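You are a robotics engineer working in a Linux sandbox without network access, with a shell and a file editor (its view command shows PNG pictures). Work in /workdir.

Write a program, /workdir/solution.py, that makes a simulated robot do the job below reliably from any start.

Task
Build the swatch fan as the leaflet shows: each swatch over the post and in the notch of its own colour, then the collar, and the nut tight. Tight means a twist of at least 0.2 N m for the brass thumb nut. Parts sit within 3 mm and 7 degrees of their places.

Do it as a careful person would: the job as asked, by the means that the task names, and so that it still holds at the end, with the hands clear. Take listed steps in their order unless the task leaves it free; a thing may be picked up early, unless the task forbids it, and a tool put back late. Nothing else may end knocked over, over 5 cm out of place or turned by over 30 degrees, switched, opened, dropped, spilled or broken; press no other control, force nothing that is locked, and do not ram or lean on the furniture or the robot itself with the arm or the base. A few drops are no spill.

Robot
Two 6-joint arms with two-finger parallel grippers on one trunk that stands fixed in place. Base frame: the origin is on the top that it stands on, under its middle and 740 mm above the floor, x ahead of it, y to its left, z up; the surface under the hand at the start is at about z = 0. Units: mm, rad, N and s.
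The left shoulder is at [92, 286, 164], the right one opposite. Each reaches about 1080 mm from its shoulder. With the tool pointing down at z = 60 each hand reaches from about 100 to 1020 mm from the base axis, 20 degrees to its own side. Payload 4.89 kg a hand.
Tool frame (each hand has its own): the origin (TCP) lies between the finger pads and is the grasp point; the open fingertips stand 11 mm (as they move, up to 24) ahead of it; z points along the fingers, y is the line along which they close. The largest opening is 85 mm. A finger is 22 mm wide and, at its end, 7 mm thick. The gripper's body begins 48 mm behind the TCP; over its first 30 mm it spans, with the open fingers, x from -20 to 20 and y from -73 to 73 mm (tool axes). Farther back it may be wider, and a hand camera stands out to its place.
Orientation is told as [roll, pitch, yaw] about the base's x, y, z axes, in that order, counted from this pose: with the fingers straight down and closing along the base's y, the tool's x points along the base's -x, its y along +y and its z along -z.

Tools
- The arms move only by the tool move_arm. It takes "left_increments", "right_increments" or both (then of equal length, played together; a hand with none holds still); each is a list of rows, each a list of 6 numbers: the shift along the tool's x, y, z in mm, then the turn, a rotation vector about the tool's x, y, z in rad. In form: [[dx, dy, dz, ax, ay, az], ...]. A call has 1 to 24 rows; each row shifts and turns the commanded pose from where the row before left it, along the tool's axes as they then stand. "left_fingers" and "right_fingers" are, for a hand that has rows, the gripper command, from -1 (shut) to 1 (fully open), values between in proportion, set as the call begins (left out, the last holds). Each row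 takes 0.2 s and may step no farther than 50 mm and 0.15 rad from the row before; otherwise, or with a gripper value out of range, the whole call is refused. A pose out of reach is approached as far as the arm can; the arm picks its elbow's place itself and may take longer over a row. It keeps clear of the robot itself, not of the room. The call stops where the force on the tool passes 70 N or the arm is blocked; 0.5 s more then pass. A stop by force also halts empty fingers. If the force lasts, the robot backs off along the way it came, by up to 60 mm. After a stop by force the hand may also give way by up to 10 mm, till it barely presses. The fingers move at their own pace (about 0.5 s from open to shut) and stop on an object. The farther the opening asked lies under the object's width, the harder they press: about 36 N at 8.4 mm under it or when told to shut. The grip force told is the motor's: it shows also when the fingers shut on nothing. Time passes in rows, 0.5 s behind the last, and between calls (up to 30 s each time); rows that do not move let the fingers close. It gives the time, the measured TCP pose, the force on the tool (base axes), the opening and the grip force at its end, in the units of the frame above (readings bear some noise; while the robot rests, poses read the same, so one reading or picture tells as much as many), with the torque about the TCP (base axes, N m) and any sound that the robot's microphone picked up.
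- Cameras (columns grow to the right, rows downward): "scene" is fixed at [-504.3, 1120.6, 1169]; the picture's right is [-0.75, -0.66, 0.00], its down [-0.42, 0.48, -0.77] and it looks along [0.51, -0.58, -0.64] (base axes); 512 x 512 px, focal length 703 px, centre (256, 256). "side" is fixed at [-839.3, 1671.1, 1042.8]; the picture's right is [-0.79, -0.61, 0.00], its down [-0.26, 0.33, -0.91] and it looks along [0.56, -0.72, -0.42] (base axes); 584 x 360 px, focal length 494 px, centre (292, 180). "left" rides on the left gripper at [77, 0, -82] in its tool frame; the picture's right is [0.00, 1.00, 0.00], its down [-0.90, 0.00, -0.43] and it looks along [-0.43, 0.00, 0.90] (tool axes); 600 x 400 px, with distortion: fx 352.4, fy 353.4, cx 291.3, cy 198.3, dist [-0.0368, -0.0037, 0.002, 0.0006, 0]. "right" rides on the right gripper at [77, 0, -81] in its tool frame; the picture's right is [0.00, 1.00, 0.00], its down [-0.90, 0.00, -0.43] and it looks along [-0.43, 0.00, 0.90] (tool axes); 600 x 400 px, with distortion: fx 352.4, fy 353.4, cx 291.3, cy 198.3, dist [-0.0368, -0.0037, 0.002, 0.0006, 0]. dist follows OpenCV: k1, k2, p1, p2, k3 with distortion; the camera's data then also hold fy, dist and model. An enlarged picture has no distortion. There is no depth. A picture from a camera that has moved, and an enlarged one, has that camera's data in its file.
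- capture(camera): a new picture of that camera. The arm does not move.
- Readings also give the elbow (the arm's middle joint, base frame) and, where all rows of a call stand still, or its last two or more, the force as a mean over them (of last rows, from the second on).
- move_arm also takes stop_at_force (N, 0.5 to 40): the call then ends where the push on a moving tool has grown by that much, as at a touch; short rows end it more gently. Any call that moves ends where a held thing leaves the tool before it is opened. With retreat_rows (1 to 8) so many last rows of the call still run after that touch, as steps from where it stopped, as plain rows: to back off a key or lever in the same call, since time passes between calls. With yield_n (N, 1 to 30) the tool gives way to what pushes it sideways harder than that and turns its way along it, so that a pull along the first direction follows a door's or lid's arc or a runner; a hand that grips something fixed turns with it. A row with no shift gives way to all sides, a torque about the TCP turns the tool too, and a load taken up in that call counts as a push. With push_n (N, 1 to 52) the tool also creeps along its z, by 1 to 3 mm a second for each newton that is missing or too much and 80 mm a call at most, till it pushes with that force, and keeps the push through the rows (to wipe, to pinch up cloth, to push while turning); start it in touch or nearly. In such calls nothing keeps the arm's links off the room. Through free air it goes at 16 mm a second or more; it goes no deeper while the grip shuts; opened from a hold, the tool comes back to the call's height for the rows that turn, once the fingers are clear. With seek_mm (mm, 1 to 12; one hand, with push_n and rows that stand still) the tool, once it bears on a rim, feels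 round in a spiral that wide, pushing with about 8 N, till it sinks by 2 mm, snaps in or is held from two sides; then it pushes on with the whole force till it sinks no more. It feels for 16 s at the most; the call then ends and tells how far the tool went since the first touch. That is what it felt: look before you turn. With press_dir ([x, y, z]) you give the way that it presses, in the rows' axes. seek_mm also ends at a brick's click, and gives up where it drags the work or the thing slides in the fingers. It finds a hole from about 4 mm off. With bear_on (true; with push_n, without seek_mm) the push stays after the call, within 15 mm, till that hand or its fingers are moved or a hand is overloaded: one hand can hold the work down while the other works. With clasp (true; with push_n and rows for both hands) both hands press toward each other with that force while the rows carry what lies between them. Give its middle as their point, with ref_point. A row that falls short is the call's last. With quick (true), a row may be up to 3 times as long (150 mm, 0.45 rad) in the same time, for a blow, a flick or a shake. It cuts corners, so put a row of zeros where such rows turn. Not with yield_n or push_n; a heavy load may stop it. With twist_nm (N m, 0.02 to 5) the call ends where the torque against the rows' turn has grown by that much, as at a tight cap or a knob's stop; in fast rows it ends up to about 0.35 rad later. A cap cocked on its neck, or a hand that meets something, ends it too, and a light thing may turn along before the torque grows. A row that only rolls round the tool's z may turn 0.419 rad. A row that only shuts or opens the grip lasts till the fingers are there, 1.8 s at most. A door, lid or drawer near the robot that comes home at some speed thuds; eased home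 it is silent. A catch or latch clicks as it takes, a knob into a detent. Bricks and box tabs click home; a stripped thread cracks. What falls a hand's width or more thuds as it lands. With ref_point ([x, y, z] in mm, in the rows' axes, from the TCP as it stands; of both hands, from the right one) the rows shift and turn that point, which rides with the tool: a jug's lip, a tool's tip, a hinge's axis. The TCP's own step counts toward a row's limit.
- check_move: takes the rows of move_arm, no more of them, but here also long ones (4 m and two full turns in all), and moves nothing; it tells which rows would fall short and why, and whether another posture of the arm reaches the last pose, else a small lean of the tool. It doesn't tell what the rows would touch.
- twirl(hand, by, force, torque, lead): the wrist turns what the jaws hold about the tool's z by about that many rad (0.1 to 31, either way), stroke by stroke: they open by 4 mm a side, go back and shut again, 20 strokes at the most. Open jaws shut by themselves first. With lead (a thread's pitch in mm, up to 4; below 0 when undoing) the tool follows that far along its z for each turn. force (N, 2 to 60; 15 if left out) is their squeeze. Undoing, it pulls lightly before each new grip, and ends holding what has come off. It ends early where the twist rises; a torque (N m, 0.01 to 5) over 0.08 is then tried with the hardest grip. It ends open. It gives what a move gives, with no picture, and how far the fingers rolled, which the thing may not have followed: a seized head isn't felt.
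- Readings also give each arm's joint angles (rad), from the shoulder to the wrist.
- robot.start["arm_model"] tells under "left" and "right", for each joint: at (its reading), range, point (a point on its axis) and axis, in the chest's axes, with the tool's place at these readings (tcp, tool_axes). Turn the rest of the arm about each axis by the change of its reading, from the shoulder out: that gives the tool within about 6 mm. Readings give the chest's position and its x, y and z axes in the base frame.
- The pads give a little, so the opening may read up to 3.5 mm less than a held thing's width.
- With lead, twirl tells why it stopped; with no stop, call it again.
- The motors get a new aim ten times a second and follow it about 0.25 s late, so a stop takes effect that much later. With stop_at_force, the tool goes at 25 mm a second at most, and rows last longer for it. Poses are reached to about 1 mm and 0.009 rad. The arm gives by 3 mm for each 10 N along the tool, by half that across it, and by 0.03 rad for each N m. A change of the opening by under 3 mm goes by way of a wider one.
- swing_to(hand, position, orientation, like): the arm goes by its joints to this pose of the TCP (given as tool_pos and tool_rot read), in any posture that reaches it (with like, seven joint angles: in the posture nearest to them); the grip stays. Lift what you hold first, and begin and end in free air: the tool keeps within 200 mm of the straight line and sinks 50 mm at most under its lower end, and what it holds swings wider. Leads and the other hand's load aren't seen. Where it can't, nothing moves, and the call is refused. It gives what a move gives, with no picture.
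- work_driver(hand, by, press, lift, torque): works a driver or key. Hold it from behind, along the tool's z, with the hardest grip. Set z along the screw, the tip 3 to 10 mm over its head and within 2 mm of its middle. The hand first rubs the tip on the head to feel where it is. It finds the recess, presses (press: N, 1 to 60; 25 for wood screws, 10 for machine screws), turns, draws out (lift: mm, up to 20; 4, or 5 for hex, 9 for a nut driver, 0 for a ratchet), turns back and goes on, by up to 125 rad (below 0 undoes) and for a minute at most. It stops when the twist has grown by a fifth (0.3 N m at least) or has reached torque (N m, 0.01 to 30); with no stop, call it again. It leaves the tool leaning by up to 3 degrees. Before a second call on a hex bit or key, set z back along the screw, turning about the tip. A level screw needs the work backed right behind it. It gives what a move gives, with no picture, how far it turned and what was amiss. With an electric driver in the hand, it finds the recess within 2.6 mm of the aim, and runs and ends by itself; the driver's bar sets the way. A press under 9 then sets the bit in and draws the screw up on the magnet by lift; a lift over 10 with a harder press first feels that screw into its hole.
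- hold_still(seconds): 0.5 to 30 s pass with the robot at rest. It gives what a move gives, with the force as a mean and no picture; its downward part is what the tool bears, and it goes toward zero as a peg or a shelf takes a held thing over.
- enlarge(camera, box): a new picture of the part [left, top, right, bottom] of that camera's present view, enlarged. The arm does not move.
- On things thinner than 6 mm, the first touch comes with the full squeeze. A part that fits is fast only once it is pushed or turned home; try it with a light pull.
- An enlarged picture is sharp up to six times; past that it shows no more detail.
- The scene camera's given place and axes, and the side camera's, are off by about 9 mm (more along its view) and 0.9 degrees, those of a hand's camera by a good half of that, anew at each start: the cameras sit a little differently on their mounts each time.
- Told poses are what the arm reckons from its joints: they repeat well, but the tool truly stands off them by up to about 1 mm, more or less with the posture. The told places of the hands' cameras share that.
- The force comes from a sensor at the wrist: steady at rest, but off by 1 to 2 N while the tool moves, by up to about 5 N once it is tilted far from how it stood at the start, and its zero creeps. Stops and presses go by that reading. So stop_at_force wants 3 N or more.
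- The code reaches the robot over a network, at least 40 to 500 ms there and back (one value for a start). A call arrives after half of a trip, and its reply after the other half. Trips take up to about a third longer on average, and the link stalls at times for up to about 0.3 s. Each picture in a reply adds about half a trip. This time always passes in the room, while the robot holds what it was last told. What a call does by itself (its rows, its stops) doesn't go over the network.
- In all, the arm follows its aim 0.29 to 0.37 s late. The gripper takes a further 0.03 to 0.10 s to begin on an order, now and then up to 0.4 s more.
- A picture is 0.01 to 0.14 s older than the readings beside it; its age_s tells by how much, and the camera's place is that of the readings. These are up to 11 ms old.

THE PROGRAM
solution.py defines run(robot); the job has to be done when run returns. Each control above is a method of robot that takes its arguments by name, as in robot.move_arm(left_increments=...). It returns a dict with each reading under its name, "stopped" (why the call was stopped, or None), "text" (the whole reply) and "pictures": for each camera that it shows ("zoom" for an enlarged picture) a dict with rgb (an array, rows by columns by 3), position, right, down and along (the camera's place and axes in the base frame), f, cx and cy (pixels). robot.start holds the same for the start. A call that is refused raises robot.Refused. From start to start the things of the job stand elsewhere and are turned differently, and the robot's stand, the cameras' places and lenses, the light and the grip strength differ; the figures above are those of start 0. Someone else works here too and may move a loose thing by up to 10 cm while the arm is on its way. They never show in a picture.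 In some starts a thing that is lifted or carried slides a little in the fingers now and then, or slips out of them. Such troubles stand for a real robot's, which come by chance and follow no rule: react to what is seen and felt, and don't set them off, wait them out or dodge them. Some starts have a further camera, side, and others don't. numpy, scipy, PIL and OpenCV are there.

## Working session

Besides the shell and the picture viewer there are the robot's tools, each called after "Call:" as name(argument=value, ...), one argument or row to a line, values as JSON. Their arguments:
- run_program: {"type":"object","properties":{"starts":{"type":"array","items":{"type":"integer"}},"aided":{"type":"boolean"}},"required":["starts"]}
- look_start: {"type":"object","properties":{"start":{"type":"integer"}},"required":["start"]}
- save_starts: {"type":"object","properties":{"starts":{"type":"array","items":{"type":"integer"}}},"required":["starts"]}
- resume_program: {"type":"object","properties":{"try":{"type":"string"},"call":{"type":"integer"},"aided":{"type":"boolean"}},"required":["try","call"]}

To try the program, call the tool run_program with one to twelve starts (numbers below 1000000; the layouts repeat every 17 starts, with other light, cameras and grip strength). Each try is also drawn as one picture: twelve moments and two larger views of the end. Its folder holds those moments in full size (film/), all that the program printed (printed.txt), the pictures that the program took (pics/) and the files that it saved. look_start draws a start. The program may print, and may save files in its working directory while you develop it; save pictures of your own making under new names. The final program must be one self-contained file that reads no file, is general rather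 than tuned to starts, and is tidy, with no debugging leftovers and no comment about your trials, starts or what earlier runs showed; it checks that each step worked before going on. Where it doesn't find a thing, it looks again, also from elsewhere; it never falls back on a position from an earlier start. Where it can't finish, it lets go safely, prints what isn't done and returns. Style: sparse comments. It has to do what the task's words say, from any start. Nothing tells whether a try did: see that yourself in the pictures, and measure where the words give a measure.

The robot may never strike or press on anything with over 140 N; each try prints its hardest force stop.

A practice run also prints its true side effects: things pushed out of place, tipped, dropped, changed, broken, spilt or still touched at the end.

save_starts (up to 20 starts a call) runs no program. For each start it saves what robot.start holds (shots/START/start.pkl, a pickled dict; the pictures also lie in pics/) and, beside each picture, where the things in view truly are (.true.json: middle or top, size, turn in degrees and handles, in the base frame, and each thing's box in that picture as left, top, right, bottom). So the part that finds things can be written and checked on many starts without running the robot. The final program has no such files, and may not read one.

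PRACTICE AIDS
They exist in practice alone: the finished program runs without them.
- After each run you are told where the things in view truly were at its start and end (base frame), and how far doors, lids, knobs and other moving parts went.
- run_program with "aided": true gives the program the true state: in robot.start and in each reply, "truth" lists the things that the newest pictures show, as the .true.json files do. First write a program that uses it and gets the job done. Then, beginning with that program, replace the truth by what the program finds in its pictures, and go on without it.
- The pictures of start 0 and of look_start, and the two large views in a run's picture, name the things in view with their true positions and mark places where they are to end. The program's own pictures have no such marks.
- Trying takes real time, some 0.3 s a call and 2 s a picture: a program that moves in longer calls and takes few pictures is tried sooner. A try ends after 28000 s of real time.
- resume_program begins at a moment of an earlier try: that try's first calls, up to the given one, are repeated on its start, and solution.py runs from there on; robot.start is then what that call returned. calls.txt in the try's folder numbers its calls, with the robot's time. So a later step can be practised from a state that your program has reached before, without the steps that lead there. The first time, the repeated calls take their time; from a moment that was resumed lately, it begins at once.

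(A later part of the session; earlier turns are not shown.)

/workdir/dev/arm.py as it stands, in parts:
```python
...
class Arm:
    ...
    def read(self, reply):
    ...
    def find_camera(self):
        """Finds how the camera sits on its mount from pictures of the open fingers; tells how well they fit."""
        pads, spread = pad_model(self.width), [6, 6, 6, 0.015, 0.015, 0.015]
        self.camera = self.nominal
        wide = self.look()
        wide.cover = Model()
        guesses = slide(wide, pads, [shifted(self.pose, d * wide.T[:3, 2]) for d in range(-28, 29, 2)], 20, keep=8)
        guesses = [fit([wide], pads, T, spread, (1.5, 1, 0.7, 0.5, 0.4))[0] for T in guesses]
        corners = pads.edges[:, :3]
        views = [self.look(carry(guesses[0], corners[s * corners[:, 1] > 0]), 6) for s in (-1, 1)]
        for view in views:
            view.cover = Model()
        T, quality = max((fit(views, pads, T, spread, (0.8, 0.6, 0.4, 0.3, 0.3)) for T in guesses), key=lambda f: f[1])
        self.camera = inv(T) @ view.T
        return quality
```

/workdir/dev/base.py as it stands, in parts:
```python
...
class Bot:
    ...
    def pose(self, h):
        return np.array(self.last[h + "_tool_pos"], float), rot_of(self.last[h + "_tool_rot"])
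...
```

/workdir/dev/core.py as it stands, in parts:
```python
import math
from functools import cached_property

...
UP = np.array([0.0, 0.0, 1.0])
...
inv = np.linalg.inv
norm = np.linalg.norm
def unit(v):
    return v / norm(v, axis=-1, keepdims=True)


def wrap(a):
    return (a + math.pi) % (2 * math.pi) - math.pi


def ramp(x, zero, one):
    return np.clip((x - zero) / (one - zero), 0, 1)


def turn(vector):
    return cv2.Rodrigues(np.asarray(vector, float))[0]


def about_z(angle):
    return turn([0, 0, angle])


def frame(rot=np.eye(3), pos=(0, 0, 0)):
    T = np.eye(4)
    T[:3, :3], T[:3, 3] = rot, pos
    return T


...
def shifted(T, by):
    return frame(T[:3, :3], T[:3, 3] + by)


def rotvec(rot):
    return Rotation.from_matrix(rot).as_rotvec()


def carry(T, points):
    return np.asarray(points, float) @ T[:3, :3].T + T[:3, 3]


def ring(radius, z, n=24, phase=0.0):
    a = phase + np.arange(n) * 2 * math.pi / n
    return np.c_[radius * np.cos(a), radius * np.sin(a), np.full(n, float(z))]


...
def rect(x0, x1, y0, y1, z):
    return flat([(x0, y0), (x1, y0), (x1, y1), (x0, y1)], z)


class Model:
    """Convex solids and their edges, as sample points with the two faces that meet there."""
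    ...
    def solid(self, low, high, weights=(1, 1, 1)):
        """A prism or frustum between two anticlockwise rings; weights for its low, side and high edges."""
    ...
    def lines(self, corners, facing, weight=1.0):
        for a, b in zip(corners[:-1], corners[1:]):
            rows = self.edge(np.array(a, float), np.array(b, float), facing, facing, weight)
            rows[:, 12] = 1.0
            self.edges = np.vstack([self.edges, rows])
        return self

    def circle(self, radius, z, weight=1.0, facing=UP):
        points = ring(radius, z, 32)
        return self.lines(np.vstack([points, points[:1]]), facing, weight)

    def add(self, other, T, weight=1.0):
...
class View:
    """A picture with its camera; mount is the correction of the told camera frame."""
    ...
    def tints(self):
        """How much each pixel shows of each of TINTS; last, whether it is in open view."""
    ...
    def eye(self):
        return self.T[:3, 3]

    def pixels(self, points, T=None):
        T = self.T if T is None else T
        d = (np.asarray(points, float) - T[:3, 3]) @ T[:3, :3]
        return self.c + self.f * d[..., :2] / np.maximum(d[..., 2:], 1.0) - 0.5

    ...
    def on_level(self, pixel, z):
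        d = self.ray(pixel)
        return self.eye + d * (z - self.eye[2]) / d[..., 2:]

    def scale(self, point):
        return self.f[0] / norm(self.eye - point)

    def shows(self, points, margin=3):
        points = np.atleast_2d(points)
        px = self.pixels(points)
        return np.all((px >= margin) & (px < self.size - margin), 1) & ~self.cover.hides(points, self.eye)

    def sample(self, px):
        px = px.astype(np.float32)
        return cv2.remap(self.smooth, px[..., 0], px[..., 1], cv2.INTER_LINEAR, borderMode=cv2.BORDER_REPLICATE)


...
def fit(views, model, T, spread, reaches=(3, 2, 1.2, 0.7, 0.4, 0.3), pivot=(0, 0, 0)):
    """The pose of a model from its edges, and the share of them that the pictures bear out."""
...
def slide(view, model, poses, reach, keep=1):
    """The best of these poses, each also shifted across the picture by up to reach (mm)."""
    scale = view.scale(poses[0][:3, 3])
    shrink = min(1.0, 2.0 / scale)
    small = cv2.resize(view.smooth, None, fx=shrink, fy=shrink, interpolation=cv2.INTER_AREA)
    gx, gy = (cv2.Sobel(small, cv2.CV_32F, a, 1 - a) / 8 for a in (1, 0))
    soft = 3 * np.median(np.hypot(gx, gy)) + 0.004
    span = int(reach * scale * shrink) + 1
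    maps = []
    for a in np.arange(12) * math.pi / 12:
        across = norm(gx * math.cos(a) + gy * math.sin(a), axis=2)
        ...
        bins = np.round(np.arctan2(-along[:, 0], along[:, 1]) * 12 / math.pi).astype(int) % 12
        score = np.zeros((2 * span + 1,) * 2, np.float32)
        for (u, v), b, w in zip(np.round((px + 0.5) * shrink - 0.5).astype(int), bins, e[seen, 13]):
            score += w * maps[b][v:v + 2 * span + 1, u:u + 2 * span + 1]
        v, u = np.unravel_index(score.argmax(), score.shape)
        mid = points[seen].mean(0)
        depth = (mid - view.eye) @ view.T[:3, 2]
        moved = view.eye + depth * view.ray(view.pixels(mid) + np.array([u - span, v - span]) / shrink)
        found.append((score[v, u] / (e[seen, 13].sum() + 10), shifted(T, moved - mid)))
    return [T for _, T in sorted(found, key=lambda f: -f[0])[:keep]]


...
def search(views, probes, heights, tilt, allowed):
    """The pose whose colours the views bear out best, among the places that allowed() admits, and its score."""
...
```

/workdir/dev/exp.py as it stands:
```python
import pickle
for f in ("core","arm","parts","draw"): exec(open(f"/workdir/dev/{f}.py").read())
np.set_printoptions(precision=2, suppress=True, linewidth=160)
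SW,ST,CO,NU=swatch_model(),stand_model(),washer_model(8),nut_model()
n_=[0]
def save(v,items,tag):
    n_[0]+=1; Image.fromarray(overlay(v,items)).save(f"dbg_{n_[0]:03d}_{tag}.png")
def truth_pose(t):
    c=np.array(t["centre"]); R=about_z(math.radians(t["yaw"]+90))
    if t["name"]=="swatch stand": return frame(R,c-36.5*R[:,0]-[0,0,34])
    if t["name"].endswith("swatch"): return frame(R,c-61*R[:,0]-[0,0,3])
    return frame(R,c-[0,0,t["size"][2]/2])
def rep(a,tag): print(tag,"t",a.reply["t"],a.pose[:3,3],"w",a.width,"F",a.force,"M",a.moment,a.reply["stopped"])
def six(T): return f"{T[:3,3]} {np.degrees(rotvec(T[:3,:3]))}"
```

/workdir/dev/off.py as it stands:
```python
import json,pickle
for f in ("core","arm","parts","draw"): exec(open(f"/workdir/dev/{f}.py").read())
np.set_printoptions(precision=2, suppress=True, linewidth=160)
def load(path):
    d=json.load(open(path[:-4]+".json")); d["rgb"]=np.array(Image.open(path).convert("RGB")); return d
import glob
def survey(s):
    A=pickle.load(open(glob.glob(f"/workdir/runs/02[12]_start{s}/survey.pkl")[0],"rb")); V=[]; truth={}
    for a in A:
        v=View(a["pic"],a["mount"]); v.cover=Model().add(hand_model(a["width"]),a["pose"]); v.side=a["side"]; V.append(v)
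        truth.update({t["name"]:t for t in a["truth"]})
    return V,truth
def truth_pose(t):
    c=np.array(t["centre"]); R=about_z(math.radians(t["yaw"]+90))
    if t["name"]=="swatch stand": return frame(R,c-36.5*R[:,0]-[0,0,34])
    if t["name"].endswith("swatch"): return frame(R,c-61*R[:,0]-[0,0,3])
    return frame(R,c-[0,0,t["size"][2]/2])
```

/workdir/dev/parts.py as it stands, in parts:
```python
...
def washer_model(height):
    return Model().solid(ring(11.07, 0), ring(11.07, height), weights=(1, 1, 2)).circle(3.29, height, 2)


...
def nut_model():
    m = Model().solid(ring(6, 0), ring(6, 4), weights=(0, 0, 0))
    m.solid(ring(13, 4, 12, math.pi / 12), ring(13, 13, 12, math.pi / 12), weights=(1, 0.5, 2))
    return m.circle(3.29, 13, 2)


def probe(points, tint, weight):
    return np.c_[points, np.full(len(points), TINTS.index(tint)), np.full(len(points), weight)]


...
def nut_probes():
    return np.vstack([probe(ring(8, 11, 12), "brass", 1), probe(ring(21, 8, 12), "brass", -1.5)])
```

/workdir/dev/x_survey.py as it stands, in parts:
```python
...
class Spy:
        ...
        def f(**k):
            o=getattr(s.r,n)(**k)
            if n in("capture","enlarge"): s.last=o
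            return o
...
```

```bash
cd /workdir; python - <<'EOF'
s=open('dev/core.py').read()
s=s.replace("scale = view.scale(poses[0][:3, 3])","scale = max(view.scale(T[:3, 3]) for T in poses)")
s=s.replace("return [T for _, T in sorted(found, key=lambda f: -f[0])[:keep]]","return sorted(found, key=lambda f: -f[1])[:keep]")
s=s.replace("found.append((score[v, u] / (e[seen, 13].sum() + 10), shifted(T, moved - mid)))","found.append((shifted(T, moved - mid), score[v, u] / (e[seen, 13].sum() + 10)))")
s=s.replace('"""The best of these poses, each also shifted across the picture by up to reach (mm)."""','"""The best of these poses with their scores, each also shifted across the picture by up to reach (mm)."""')
open('dev/core.py','w').write(s)
s=open('dev/arm.py').read()
s=s.replace("0.5, 0.4))[0] for T in guesses]","0.5, 0.4))[0] for T, _ in guesses]")
open('dev/arm.py','w').write(s)
s=open('dev/parts.py').read()
s=s.replace('''np.vstack([probe(ring(8, 11, 12), "brass", 1), probe(ring(21, 8, 12), "brass", -1.5)])''','''np.vstack([probe(ring(11, 10, 16), "brass", 1), probe(ring(20, 8, 16), "brass", -0.7)])''')
open('dev/parts.py','w').write(s)
EOF
cat > /tmp/t.py <<'EOF'
exec(open("/workdir/dev/off.py").read())
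import time
CO=washer_model(8)
for s in range(17,34):
    V,t=survey(s); out=[]; t0=time.time()
    T,q=search(V,nut_probes(),(0,8),0,lambda p:p[:,0]<700)
    d=(T-truth_pose(t["brass thumb nut"]))[:3,3]; out.append(f"nut {q:.2f} {norm(d[:2]):.0f},{d[2]:.0f}")
    known=[truth_pose(x)[:2,3] for n,x in t.items() if n.endswith("swatch") or "nut" in n]
    C=[]
    for v in V:
        P=np.array([(x,y,3.) for x in range(40,640,40) for y in v.eye[1]+np.arange(-400,401,40)]); P=P[v.shows(P)]
        C+=slide(v,CO,[frame(pos=p) for p in P],22,keep=30)
    C.sort(key=lambda c:-c[1]); seen=list(known); R=[]
    for T,q in C:
        if all(norm(T[:2,3]-k)>12 for k in seen): seen.append(T[:2,3]); R.append((T,q))
    G=truth_pose(t["steel collar"])[:2,3] if "steel collar" in t else np.zeros(2)
    print(s,out,[f"{'*' if norm(T[:2,3]-G)<8 else T[:2,3].round()} {q:.2f}" for T,q in R[:4]],f"{time.time()-t0:.1f}s")
EOF
python /tmp/t.py
```

```text
17 ['nut 0.77 2,0'] ['[457. -36.] 0.49', '* 0.49', '[606.  70.] 0.42', '[256.  47.] 0.32'] 2.7s
18 ['nut 0.75 374,-5'] ['* 0.59', '[374. -38.] 0.34', '[392. -58.] 0.32', '[315. 125.] 0.31'] 2.5s
19 ['nut 0.92 1,-3'] ['* 0.60', '[ 618. -613.] 0.42', '[538. 363.] 0.39', '[201.  33.] 0.37'] 6.0s
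20 ['nut 0.87 1,-0'] ['* 0.42', '[502. 111.] 0.41', '[243.  36.] 0.33', '[163.   9.] 0.29'] 2.5s
21 ['nut 0.85 1,-1'] ['* 0.63', '[296. -45.] 0.31', '[377. -49.] 0.30', '[247. -56.] 0.28'] 2.7s
22 ['nut 0.87 0,1'] ['[538. 421.] 0.48', '[464.  59.] 0.46', '* 0.45', '[294. 102.] 0.44'] 2.5s
23 ['nut 0.93 1,1'] ['[261.  72.] 0.48', '* 0.42', '[475.  36.] 0.34', '[448. 102.] 0.30'] 2.6s
24 ['nut 0.81 3,-6'] ['[302. -73.] 0.54', '* 0.52', '[623. 235.] 0.42', '[601. 141.] 0.30'] 2.6s
25 ['nut 0.87 2,-0'] ['* 0.47', '[422. -55.] 0.36', '[536. -23.] 0.35', '[401. -48.] 0.28'] 2.4s
26 ['nut 0.81 6,1'] ['[506.  19.] 0.47', '* 0.40', '[517. 408.] 0.38', '[ 233. -149.] 0.31'] 2.5s
27 ['nut 0.77 1,4'] ['* 0.42', '[292.  15.] 0.31', '[346.  28.] 0.26', '[276.  12.] 0.26'] 2.6s
28 ['nut 0.81 4,-1'] ['* 0.45', '[457. -65.] 0.45', '[281. -89.] 0.40', '[ 537. -366.] 0.37'] 2.3s
29 ['nut 0.73 240,-4'] ['* 0.46', '[263.  28.] 0.33', '[247.   7.] 0.31', '[377. 225.] 0.30'] 2.4s
30 ['nut 0.77 2,0'] ['* 0.63', '[344. 118.] 0.51', '[455. -48.] 0.37', '[439. -23.] 0.32'] 2.6s
31 ['nut 0.92 2,-4'] ['[340. -59.] 0.49', '* 0.47', '[551.  99.] 0.44', '[584. -29.] 0.39'] 2.6s
32 ['nut 0.87 6,-5'] ['* 0.41', '[ 61. -92.] 0.36', '[130. -68.] 0.31', '[313. 147.] 0.29'] 2.5s
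33 ['nut 0.87 2,1'] ['[346. 121.] 0.55', '* 0.49', '[ 358. -102.] 0.34', '[625. -53.] 0.33'] 2.6s
```

```bash
cd /workdir; cat >> dev/core.py <<'EOF'


def holes(view, z, keep=40):
    """Places on this level where a small dark spot lies in an even ring, the clearest first."""
    steps = np.arange(-420.0, 421.0)
    grid = np.dstack(np.meshgrid(steps, steps) + [np.zeros((len(steps),) * 2)]) + view.on_level(view.size / 2, z)
    px = view.pixels(grid)
    grey = view.sample(px).mean(2)
    band = cv2.circle(np.zeros((15, 15), np.uint8), (7, 7), 7, 1)
    low, high = cv2.erode(grey, band), cv2.dilate(grey, band)
    score = (low - cv2.GaussianBlur(grey, (0, 0), 1.5)) / (high - low + 0.25 * low)
    peaks = (score > 0.1) & (score == cv2.dilate(score, np.ones((15, 15))))
    places = grid[peaks][np.argsort(-score[peaks])]
    return places[view.shows(places, 6)][:keep] if len(places) else places
EOF
sed -i 's/np.dstack(np.meshgrid(steps, steps) + \[np.zeros((len(steps),) \* 2)\])/np.dstack([*np.meshgrid(steps, steps), np.zeros((len(steps),) * 2)])/' dev/core.py
cat > /tmp/t.py <<'EOF'
exec(open("/workdir/dev/off.py").read())
import time
CO=washer_model(8); NU=nut_model()
for s in range(17,34):
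    V,t=survey(s); out=[]; t0=time.time()
    known=[truth_pose(x)[:2,3] for n,x in t.items() if n.endswith("swatch")]
    C=[]
    for v in V:
        for i,p in enumerate(holes(v,14)):
            if min(norm(p[:2]-k) for k in known)<12: continue
            u,w=np.clip(v.pixels(p+ring(8,0,12)).round().astype(int),0,v.size-1).T
            brass=v.tints[w,u,6].mean()
            r=slide(v,NU if brass>.5 else CO,[frame(pos=p-[0,0,13 if brass>.5 else 8])],2)
            if r: C.append((r[0][0],r[0][1],brass,i))
    C.sort(key=lambda c:-c[1])
    G=[truth_pose(t[n])[:2,3] for n in ("steel collar","brass thumb nut")]
    lab=lambda T:'C' if norm(T[:2,3]-G[0])<9 else 'N' if norm(T[:2,3]-G[1])<9 else T[:2,3].round()
    print(s,len(C),"collar",*[f"{lab(T)} {q:.2f}/{i}" for T,q,b,i in C if b<=.5][:5],"| nut",*[f"{lab(T)} {q:.2f}/{i}" for T,q,b,i in C if b>.5][:4],f"{time.time()-t0:.1f}s")
EOF
python /tmp/t.py
```

```text
17 36 collar C 0.49/0 C 0.43/1 [ 710. -153.] 0.34/4 [609. -72.] 0.20/12 [  96. -379.] 0.18/3 | nut N 0.43/4 [607.  70.] 0.31/7 [555. 126.] 0.24/8 8.9s
18 36 collar C 0.60/4 N 0.54/2 C 0.45/0 [  98. -377.] 0.14/6 [605. 138.] 0.11/10 | nut N 0.57/1 [643. 138.] 0.39/6 [587. 188.] 0.27/4 [583. 191.] 0.20/7 9.3s
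19 61 collar C 0.59/3 C 0.55/0 C 0.45/1 [202.  34.] 0.35/1 [ 720. -903.] 0.34/2 | nut N 0.67/4 N 0.66/0 N 0.64/1 [ 577. -560.] 0.22/12 15.2s
20 28 collar C 0.44/3 C 0.40/0 [339. 328.] 0.14/4 [  97. -376.] 0.13/6 [337. 268.] 0.10/8 | nut N 0.56/3 N 0.54/4 [668. 154.] 0.36/5 [611. 205.] 0.28/4 6.7s
21 27 collar C 0.63/0 C 0.59/0 [ 307. -107.] 0.22/3 [ 308. -107.] 0.18/2 [408.  82.] 0.15/5 | nut N 0.38/4 N 0.35/3 [661.  11.] 0.28/7 N 0.22/5 6.2s
22 23 collar C 0.45/0 C 0.41/0 [266.  69.] 0.17/4 [ 666. -141.] 0.15/9 [413. 118.] 0.12/4 | nut N 0.61/1 N 0.57/0 [656.  97.] 0.34/7 [597. 151.] 0.25/4 5.6s
23 28 collar C 0.42/0 [388.  54.] 0.17/4 [ 47. 485.] 0.14/7 [625.  80.] 0.13/13 [595. 163.] 0.10/14 | nut N 0.65/0 N 0.64/0 N 0.63/4 N 0.62/3 6.8s
24 37 collar C 0.52/0 [  97. -381.] 0.14/4 [295. 364.] 0.14/6 [295. 424.] 0.13/7 [566. 231.] 0.12/22 | nut N 0.61/3 [632. 234.] 0.35/15 [579. 277.] 0.24/8 [573. 278.] 0.20/11 8.9s
25 30 collar C 0.47/1 [340.  72.] 0.14/5 [340.  72.] 0.13/7 [  99. -378.] 0.13/4 [567. -36.] 0.11/19 | nut N 0.63/0 N 0.61/1 [607.  72.] 0.25/8 [401. -78.] 0.24/7 6.9s
26 26 collar C 0.40/2 [  97. -379.] 0.16/2 [198. -97.] 0.15/3 [342.  83.] 0.14/11 [ 668. -154.] 0.12/9 | nut N 0.54/5 [663.  11.] 0.29/3 [605.  74.] 0.22/4 6.2s
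27 32 collar C 0.42/2 [266. -28.] 0.21/4 [317.  32.] 0.18/9 [267. -30.] 0.18/3 [ 53. 475.] 0.14/7 | nut N 0.60/3 [654.  74.] 0.33/7 [599. 129.] 0.22/6 [606. 175.] 0.16/10 7.1s
28 28 collar C 0.46/1 C 0.44/0 [265.  -7.] 0.18/7 [307.  88.] 0.18/10 [256. -83.] 0.18/6 | nut N 0.52/3 6.3s
29 44 collar C 0.45/2 [ 642. -357.] 0.32/4 [ 633. -358.] 0.30/5 [285.  57.] 0.20/9 [ 778. -214.] 0.19/2 | nut [546.  68.] 0.15/4 [ 612. -281.] 0.10/15 9.5s
30 29 collar C 0.63/0 C 0.63/0 C 0.49/0 C 0.43/0 [383. -92.] 0.25/5 | nut N 0.50/4 [666.  29.] 0.30/4 [462. -43.] 0.30/13 [610.  89.] 0.23/5 6.6s
31 38 collar C 0.46/0 C 0.37/3 [ 632. -116.] 0.32/2 [ 715. -171.] 0.32/1 [240. 333.] 0.16/5 | nut N 0.59/0 N 0.53/3 N 0.53/4 [501. 155.] 0.21/9 8.4s
32 29 collar C 0.41/3 [ 696. -196.] 0.35/4 [ 160. -147.] 0.17/4 [681. -75.] 0.12/8 [520. 127.] 0.11/9 | nut N 0.59/2 N 0.58/3 [527. 100.] 0.15/4 6.7s
33 33 collar C 0.50/3 C 0.44/3 [366. -37.] 0.23/5 [ 662. -132.] 0.19/10 [338.  92.] 0.18/9 | nut N 0.61/1 N 0.55/3 [659.  13.] 0.32/5 [602.  75.] 0.27/4 7.3s
```

```bash
cd /workdir
cat > dev/arm.py <<'EOF'


DOWN = np.diag([-1.0, 1.0, -1.0])
CAMERA = (76.9, 0.0, -81.9)
WRIST, SIDEWAYS, UPPER_ARM, FOREARM, TWIST_LIMIT = 242.0, 133.3, 425.0, 392.2, 3.02
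CEILING, LEVEL = 295.0, 125.0


class Setback(Exception):
    """A step went wrong, and may be tried again."""


def tool_rot(yaw, pitch=0.0):
    return about_z(yaw) @ turn([0, pitch, 0]) @ DOWN


def lean_of(axis):
    """The shortest turn that takes straight up to this axis."""
    v = np.cross(UP, axis)
    return v / max(norm(v), 1e-9) * math.atan2(norm(v), axis[2])


def tilt_of(axis):
    return math.acos(np.clip(axis[2], -1, 1))


def yaw_of(rot):
    level = turn(-lean_of(rot[:, 2])) @ rot
    return math.atan2(level[1, 0], level[0, 0])


def apart(a, b):
    return norm(a[:3, 3] - b[:3, 3]), norm(rotvec(a[:3, :3].T @ b[:3, :3]))


def tip_ahead(width):
    return math.sqrt(57.5 ** 2 - (width / 2 - 6.6) ** 2) - 33.6


def pad_model(width):
    m, tip, facing = Model(1.0), tip_ahead(width), unit(np.array([1.0, 0, -1]))
    for s in (-1, 1):
        face, inner, outer = s * (width / 2 + np.array([0.12, 1.39, 6.46]))
        rear, bend = tip - 37.8, tip - 5.5
        m.lines([(11.17, inner, bend), (11.17, inner, rear), (11.17, outer, rear), (11.17, outer, bend)], facing)
        m.lines([(-11.17, face, rear), (-11.17, face, bend)], facing)
        m.lines([(-5.6, face, tip), (5.6, face, tip)], facing)
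        m.lines([(10.17, face, tip - 2.36), (10.17, outer, tip - 2.36)], facing)
    return m


def hand_model(width):
    m, tip = Model(50), tip_ahead(width)
    for s in (-1, 1):
        for x, out, z0, z1 in ((11.6, 7.5, tip - 39, tip + 0.5), (8, 14, tip - 39, tip - 8), (20, 75, -70, tip - 36)):
            y = sorted((s * (width / 2 - 0.3), s * (width / 2 + out)))
            m.solid(rect(-x, x, *y, z0), rect(-x, x, *y, z1), weights=(0, 0, 0))
    return m


@cache
def hand_points(width):
    """Points on the outside of the fingers, the gripper's body and the camera."""
    tip = tip_ahead(width)
    layers = [(5.6, 0, 7, 0), (11, 0, 7, 3), (11, 0, 14, 9), (11, 0, 16, 20), (14, 0, 28, 38), (20, 0, 55, 60)]
    points = [(x, s * (width / 2 + y), tip - back) for half, y0, y1, back in layers for s in (-1, 1)
              for x in np.linspace(-half, half, 5) for y in np.linspace(y0, y1, 4)]
    return np.vstack([points, rect(60, 105, -25, 25, -66), rect(60, 105, -25, 25, -105), ring(45, -90, 8)])


class Arm:
    """pose is where the tool stands, aim where it was told to go, camera the camera's frame on the tool."""

    def __init__(self, robot, side):
        self.robot, self.side = robot, side
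        self.out = 1.0 if side == "left" else -1.0
        self.base = np.array(robot.start["arm_model"][side]["point"][0]) + robot.start["chest position"]
        self.room = 50.0
        self.bias = np.zeros(3)
        self.read(robot.start)
        self.aim = self.pose
        self.lens = View(robot.start["pictures"][side])
        self.white = self.lens.white
        self.camera = self.nominal = frame(self.pose[:3, :3].T @ self.lens.told[:3, :3], CAMERA)
        self.camera_fit = 0.0
        self.load = self.held = None

    def read(self, reply):
        side = self.side
        rot = Rotation.from_euler("xyz", reply[side + "_tool_rot"]).as_matrix() @ DOWN
        self.pose = frame(rot, self.bias + reply[side + "_tool_pos"])
        self.width = reply[side + "_width"]
        self.reply = reply

    def heading(self, T):
        d = (T[:3, 3] - WRIST * T[:3, 2] - self.base)[:2]
        return math.atan2(d[1], d[0]) + self.out * math.asin(min(1.0, SIDEWAYS / norm(d)))

    def twist(self, T):
        return wrap(yaw_of(T[:3, :3] @ DOWN) - self.heading(T))

    def radius(self, T):
        return norm((T[:3, 3] - WRIST * T[:3, 2] - self.base)[:2])

    def reaches(self, T):
        """Whether the joints allow this pose, with the elbow and the wrist inside the room beside the base."""
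        ahead = math.sqrt(max(self.radius(T) ** 2 - SIDEWAYS ** 2, 0)) - 100
        rise = T[2, 3] - WRIST * T[2, 2] - self.base[2]
        stretch = math.hypot(ahead, rise)
        if ahead < 35 or not 125 < stretch < 795 or abs(self.twist(T)) > TWIST_LIMIT:
            return False
        bend = math.acos((UPPER_ARM ** 2 + stretch ** 2 - FOREARM ** 2) / (2 * UPPER_ARM * stretch))
        elbow = UPPER_ARM * math.cos(math.atan2(rise, ahead) + bend)
        return max(d * self.out * math.sin(self.heading(T)) for d in (elbow, ahead)) <= self.room

    def can(self, poses):
        if not all(self.reaches(T) for T in poses):
            return False
        try:
            reply = self.robot.check_move(**{self.side + "_increments": self.rows(poses, 2000, math.pi)})
        except self.robot.Refused:
            return False
        return "fall short" not in reply["text"]

    def rows(self, poses, step, swing=0.14):
        rows, at = [], self.aim
        for T in poses:
            shift, spin = T[:3, 3] - at[:3, 3], rotvec(at[:3, :3].T @ T[:3, :3])
            n = max(1, math.ceil(norm(shift) / step), math.ceil(norm(spin) / swing))
            rows += [np.r_[(at[:3, :3] @ turn(spin * i / n)).T @ shift / n, spin / n].tolist() for i in range(n)]
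            at = T
        return rows

    def play(self, poses, step=40.0, swing=0.14, rest=1, **options):
        """Goes through these poses; tells whether the tool got there unhindered."""
        goal = poses[-1] if poses else self.aim
        rows = self.rows(poses, step, swing) + [[0.0] * 6] * rest
        for i in range(0, len(rows), 24):
            self.read(self.robot.move_arm(**{self.side + "_increments": rows[i:i + 24]}, **options))
            if self.reply["stopped"]:
                break
        gap, angle = apart(self.pose, goal)
        arrived = gap < 6 and angle < 0.05 and not self.reply["stopped"]
        line = (goal - self.aim)[:3, 3]
        if arrived:
            self.aim = goal
        elif len(poses) == 1 and angle < 0.05 and line.any() and "stop_at_force" in options:
            self.aim = shifted(goal, unit(line) * (unit(line) @ (self.pose - goal)[:3, 3]))
        else:
            self.aim = self.pose
        if self.load and self.width < self.load.width - 4.5:
            part, self.load = self.load, None
            part.T = self.pose @ self.held
            raise Setback(f"the {part.name} slipped out of the fingers")
        return arrived

    def move(self, poses, step=40.0, **options):
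        if not self.play(poses, step, **options):
            raise Setback(f"the {self.side} arm did not get through")

    def trust(self, share):
        """Takes this share of the gap between aim and pose as an error in the aim, the rest as the joints' sticking."""
        lag = rotvec(self.pose[:3, :3] @ self.aim[:3, :3].T)
        self.aim = frame(turn(share * lag) @ self.aim[:3, :3], self.aim[:3, 3] + share * (self.pose - self.aim)[:3, 3])

    def outside(self, pos):
        """This place, moved ahead till the hand can turn there clear of the mast and the arm's own base."""
        ahead = self.base[0] + math.sqrt(max(310 ** 2 - (pos[1] - self.base[1]) ** 2, 0))
        return np.r_[max(pos[0], ahead, 240), pos[1:]]

    def posed(self, pos, lean, twist):
        rot = turn(lean)
        return frame(rot @ tool_rot(self.heading(frame(rot @ DOWN, pos)) + twist), pos)

    def route(self, a, b, level=LEVEL):
        """Up, out from the robot, across while the wrist turns within its range, in again and down."""
        up, over = (shifted(T, UP * max(0.0, level - T[2, 3])) for T in (a, b))
        if norm((over - up)[:2, 3]) < 70 and abs(self.twist(over) - self.twist(up)) < 0.5:
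            return [up, over, b]
        ends = []
        for T in (up, over):
            pos = self.outside(T[:3, 3])
            twist = self.twist(T) + self.heading(T) - self.heading(frame(T[:3, :3], pos))
            ends.append(np.r_[pos, lean_of(-T[:3, 2]), np.clip(twist, -2.9, 2.9)])
        return [up, *(self.posed(self.outside(x[:3]), x[3:6], x[6]) for x in np.linspace(*ends, 5)), over, b]

    def travel(self, T, level=LEVEL):
        up, *across, over, _ = self.route(self.aim, T, level)
        self.move([up, up, *across, over, over, T], rest=2)

    def reach_any(self, poses):
        """Goes to the first of these poses that the arm can get to."""
        for T in poses:
            if self.can(self.route(self.aim, T)):
                self.travel(T)
                return True
        return False

    def fingers(self, width):
        self.play([], rest=3, **{self.side + "_fingers": float(np.clip(width / 42.5 - 1, -1, 1))})

    def look(self, points=None, margin=0.0):
        """A picture of the whole view, or enlarged on these points."""
        mount = inv(self.nominal) @ self.camera
        if points is None:
            view = View(self.robot.capture(camera=self.side)["pictures"][self.side], mount)
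            self.white = view.white
        else:
            points, T, size = np.atleast_2d(points), self.pose @ self.camera, self.lens.size
            px = self.lens.pixels(points, T)
            pad = margin * self.lens.f[0] / norm(points.mean(0) - T[:3, 3])
            half = size * np.clip(np.max((np.ptp(px, axis=0) / 2 + pad) / size), 1 / 12, 0.5)
            mid = np.clip((px.min(0) + px.max(0)) / 2, half, size - half)
            box = [int(round(v)) for v in np.r_[mid - half, mid + half]]
            view = View(self.robot.enlarge(camera=self.side, box=box)["pictures"]["zoom"], mount, self.white)
        seen = view.told @ inv(self.nominal)
        self.bias, self.pose = self.bias + (seen - self.pose)[:3, 3], seen
        view.cover.add(hand_model(self.width), self.pose)
        return view

    def viewpoints(self, target, distance=300.0, unlike=None):
        """Poses that show this place above the fingers, the handiest first; from another side than the view unlike."""
        sight = self.camera[:3, 3] + distance * unit(self.camera[:3, :3] @ [0, -0.17, 1])
        found = []
        for pitch in (0.0, 0.35, 0.7):
            for yaw in np.arange(12) * math.pi / 6:
                rot = tool_rot(yaw, pitch)
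                T = frame(rot, target - rot @ sight)
                same = unlike and unit(unlike.eye - target) @ unit((T @ self.camera)[:3, 3] - target) > 0.92
                if not same and T[2, 3] < CEILING and self.reaches(T):
                    found.append((abs(self.twist(T) - self.twist(self.aim)) + 8 * pitch, T))
        return [T for _, T in sorted(found, key=lambda f: f[0])]

    def find_camera(self):
        """Finds how the camera sits on its mount from pictures of the open fingers."""
        pads, spread = pad_model(self.width), [6, 6, 6, 0.015, 0.015, 0.015]
        wide = self.look()
        wide.cover = Model()
        guesses = slide(wide, pads, [shifted(self.pose, d * wide.T[:3, 2]) for d in range(-28, 29, 2)], 20, keep=8)
        guesses = [fit([wide], pads, T, spread, (1.5, 1, 0.7, 0.5, 0.4))[0] for T, _ in guesses]
        corners = pads.edges[:, :3]
        views = [self.look(carry(guesses[0], corners[s * corners[:, 1] > 0]), 6) for s in (-1, 1)]
        for view in views:
            view.cover = Model()
        T, quality = best(fit(views, pads, T, spread, (0.8, 0.6, 0.4, 0.3, 0.3)) for T in guesses)
        if quality > self.camera_fit:
            self.camera, self.camera_fit = inv(T) @ view.T, quality
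EOF
python - <<'EOF'
s=open('/workdir/dev/core.py').read()
s=s.replace("from functools import cached_property","from functools import cache, cached_property")
s=s.replace('''def ramp(x''','''def best(scored):
    return max(scored, key=lambda pair: pair[1], default=(None, 0.0))


def ramp(x''')
open('/workdir/dev/core.py','w').write(s)
EOF
cat > solution.py <<'EOF'
exec(open("/workdir/dev/exp.py").read())
def run(robot):
    a=Arm(robot,"right")
    for T in (shifted(a.aim,[-100,0,-50]),frame(DOWN,[60,0,60]),frame(DOWN,[1200,0,60]),frame(tool_rot(3.0),[104,-31,30])):
        r=robot.check_move(right_increments=a.rows(a.route(a.aim,T),2000,math.pi)); print(r["text"],"\n",[k for k in r],"\n")
    a.play([shifted(a.aim,[-200,0,0])])
    T=truth_pose([t for t in robot.start["truth"] if t["name"]=="red swatch"][0])
    a.find_camera(); print(a.camera_fit)
    V=[]
    for yaw,d in ((0,110),(1.4,110),(-1.4,110)):
        rot=tool_rot(yaw); sight=a.camera[:3,3]+150*unit(a.camera[:3,:3]@[0,-.25,1])
        a.travel(frame(rot,carry(T,[d,0,2])-rot@sight)); v=a.look(carry(T,[[90,0,0],[135,0,0]]),12); V.append(v)
    v=a.look(); V.append(v)
    pickle.dump((V,T),open("v.pkl","wb")) if 0 else None
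    P,q=fit(V,SW,slide(V[-1],SW,[T],5)[0][0],[3,3,3,.02,.02,.03]); print(six(P),q)
    for v in V: save(v,[(SW,P)],"nail")
    pickle.dump((P,[(v.rgb,v.T,v.f,v.c) for v in V]),open("v.pkl","wb"))
EOF
```

```text
(no output)
```

Call:
run_program(
  starts=[1],
  aided=true,
)

```text
start 1: the program ran to its end; ended at 22 s after 16 calls; force stops 0; side effects: none; picture: runs/023_start1/film.png
truly, at the start (base frame, mm): swatch stand middle [404.0, -21.0, 40.0], turned 105.0 degrees; red swatch middle [375.0, -218.0, 18.0], turned -90.0 degrees; orange swatch middle [371.0, 222.0, 18.0], turned -90.0 degrees; yellow swatch middle [375.0, -338.0, 18.0], turned -90.0 degrees; green swatch middle [371.0, 282.0, 18.0], turned -90.0 degrees; blue swatch middle [375.0, -278.0, 18.0], turned -90.0 degrees; purple swatch middle [372.0, 162.0, 18.0], turned -90.0 degrees; steel collar middle [214.0, 26.0, 10.0], turned -146.0 degrees; brass thumb nut middle [207.0, -39.0, 13.0], turned 61.0 degrees; swatch fan leaflet middle [628.0, 39.0, 133.0], turned -89.0 degrees; grey work board middle [342.0, -28.0, 8.0], turned -90.0 degrees
truly, at the end (base frame, mm): swatch stand middle [404.0, -21.0, 40.0], turned 105.0 degrees; red swatch middle [375.0, -218.0, 18.0], turned -90.0 degrees; orange swatch middle [371.0, 222.0, 18.0], turned -90.0 degrees; yellow swatch middle [375.0, -338.0, 18.0], turned -90.0 degrees; green swatch middle [371.0, 282.0, 18.0], turned -90.0 degrees; blue swatch middle [375.0, -278.0, 18.0], turned -90.0 degrees; purple swatch middle [372.0, 162.0, 18.0], turned -90.0 degrees; steel collar middle [214.0, 26.0, 10.0], turned -146.0 degrees; brass thumb nut middle [207.0, -39.0, 13.0], turned 61.0 degrees; grey work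 board middle [342.0, -28.0, 8.0], turned -90.0 degrees; swatch fan leaflet middle [628.0, 39.0, 133.0], turned -89.0 degrees
every row is in reach 
 ['stopped', 'text', 'every row is in reach', 'truth', 'pictures'] 

right hand would fall short: row 7, 8 (row 7: the arm would meet the robot's body; short by 25.0 mm and 0.0 rad; no clear posture reaches the last pose from here; it does with the tool turned by [-0.524, 0.0, 0.0] rad about the base axes) 
 ['stopped', 'text', 'right hand would fall short', 'truth', 'pictures'] 

right hand would fall short: row 4, 5, 6, 7, 8 (row 4: joint 3 at its end (1 is at the shoulder); short by 19.0 mm and 0.0 rad; no clear posture reaches the last pose from here) 
 ['stopped', 'text', 'right hand would fall short', 'truth', 'pictures'] 

every row is in reach 
 ['stopped', 'text', 'every row is in reach', 'truth', 'pictures'] 

0.9383481012310012
[ 313.7  -219.65   16.42] [0.17 0.39 0.35] 0.3654803379228326
```

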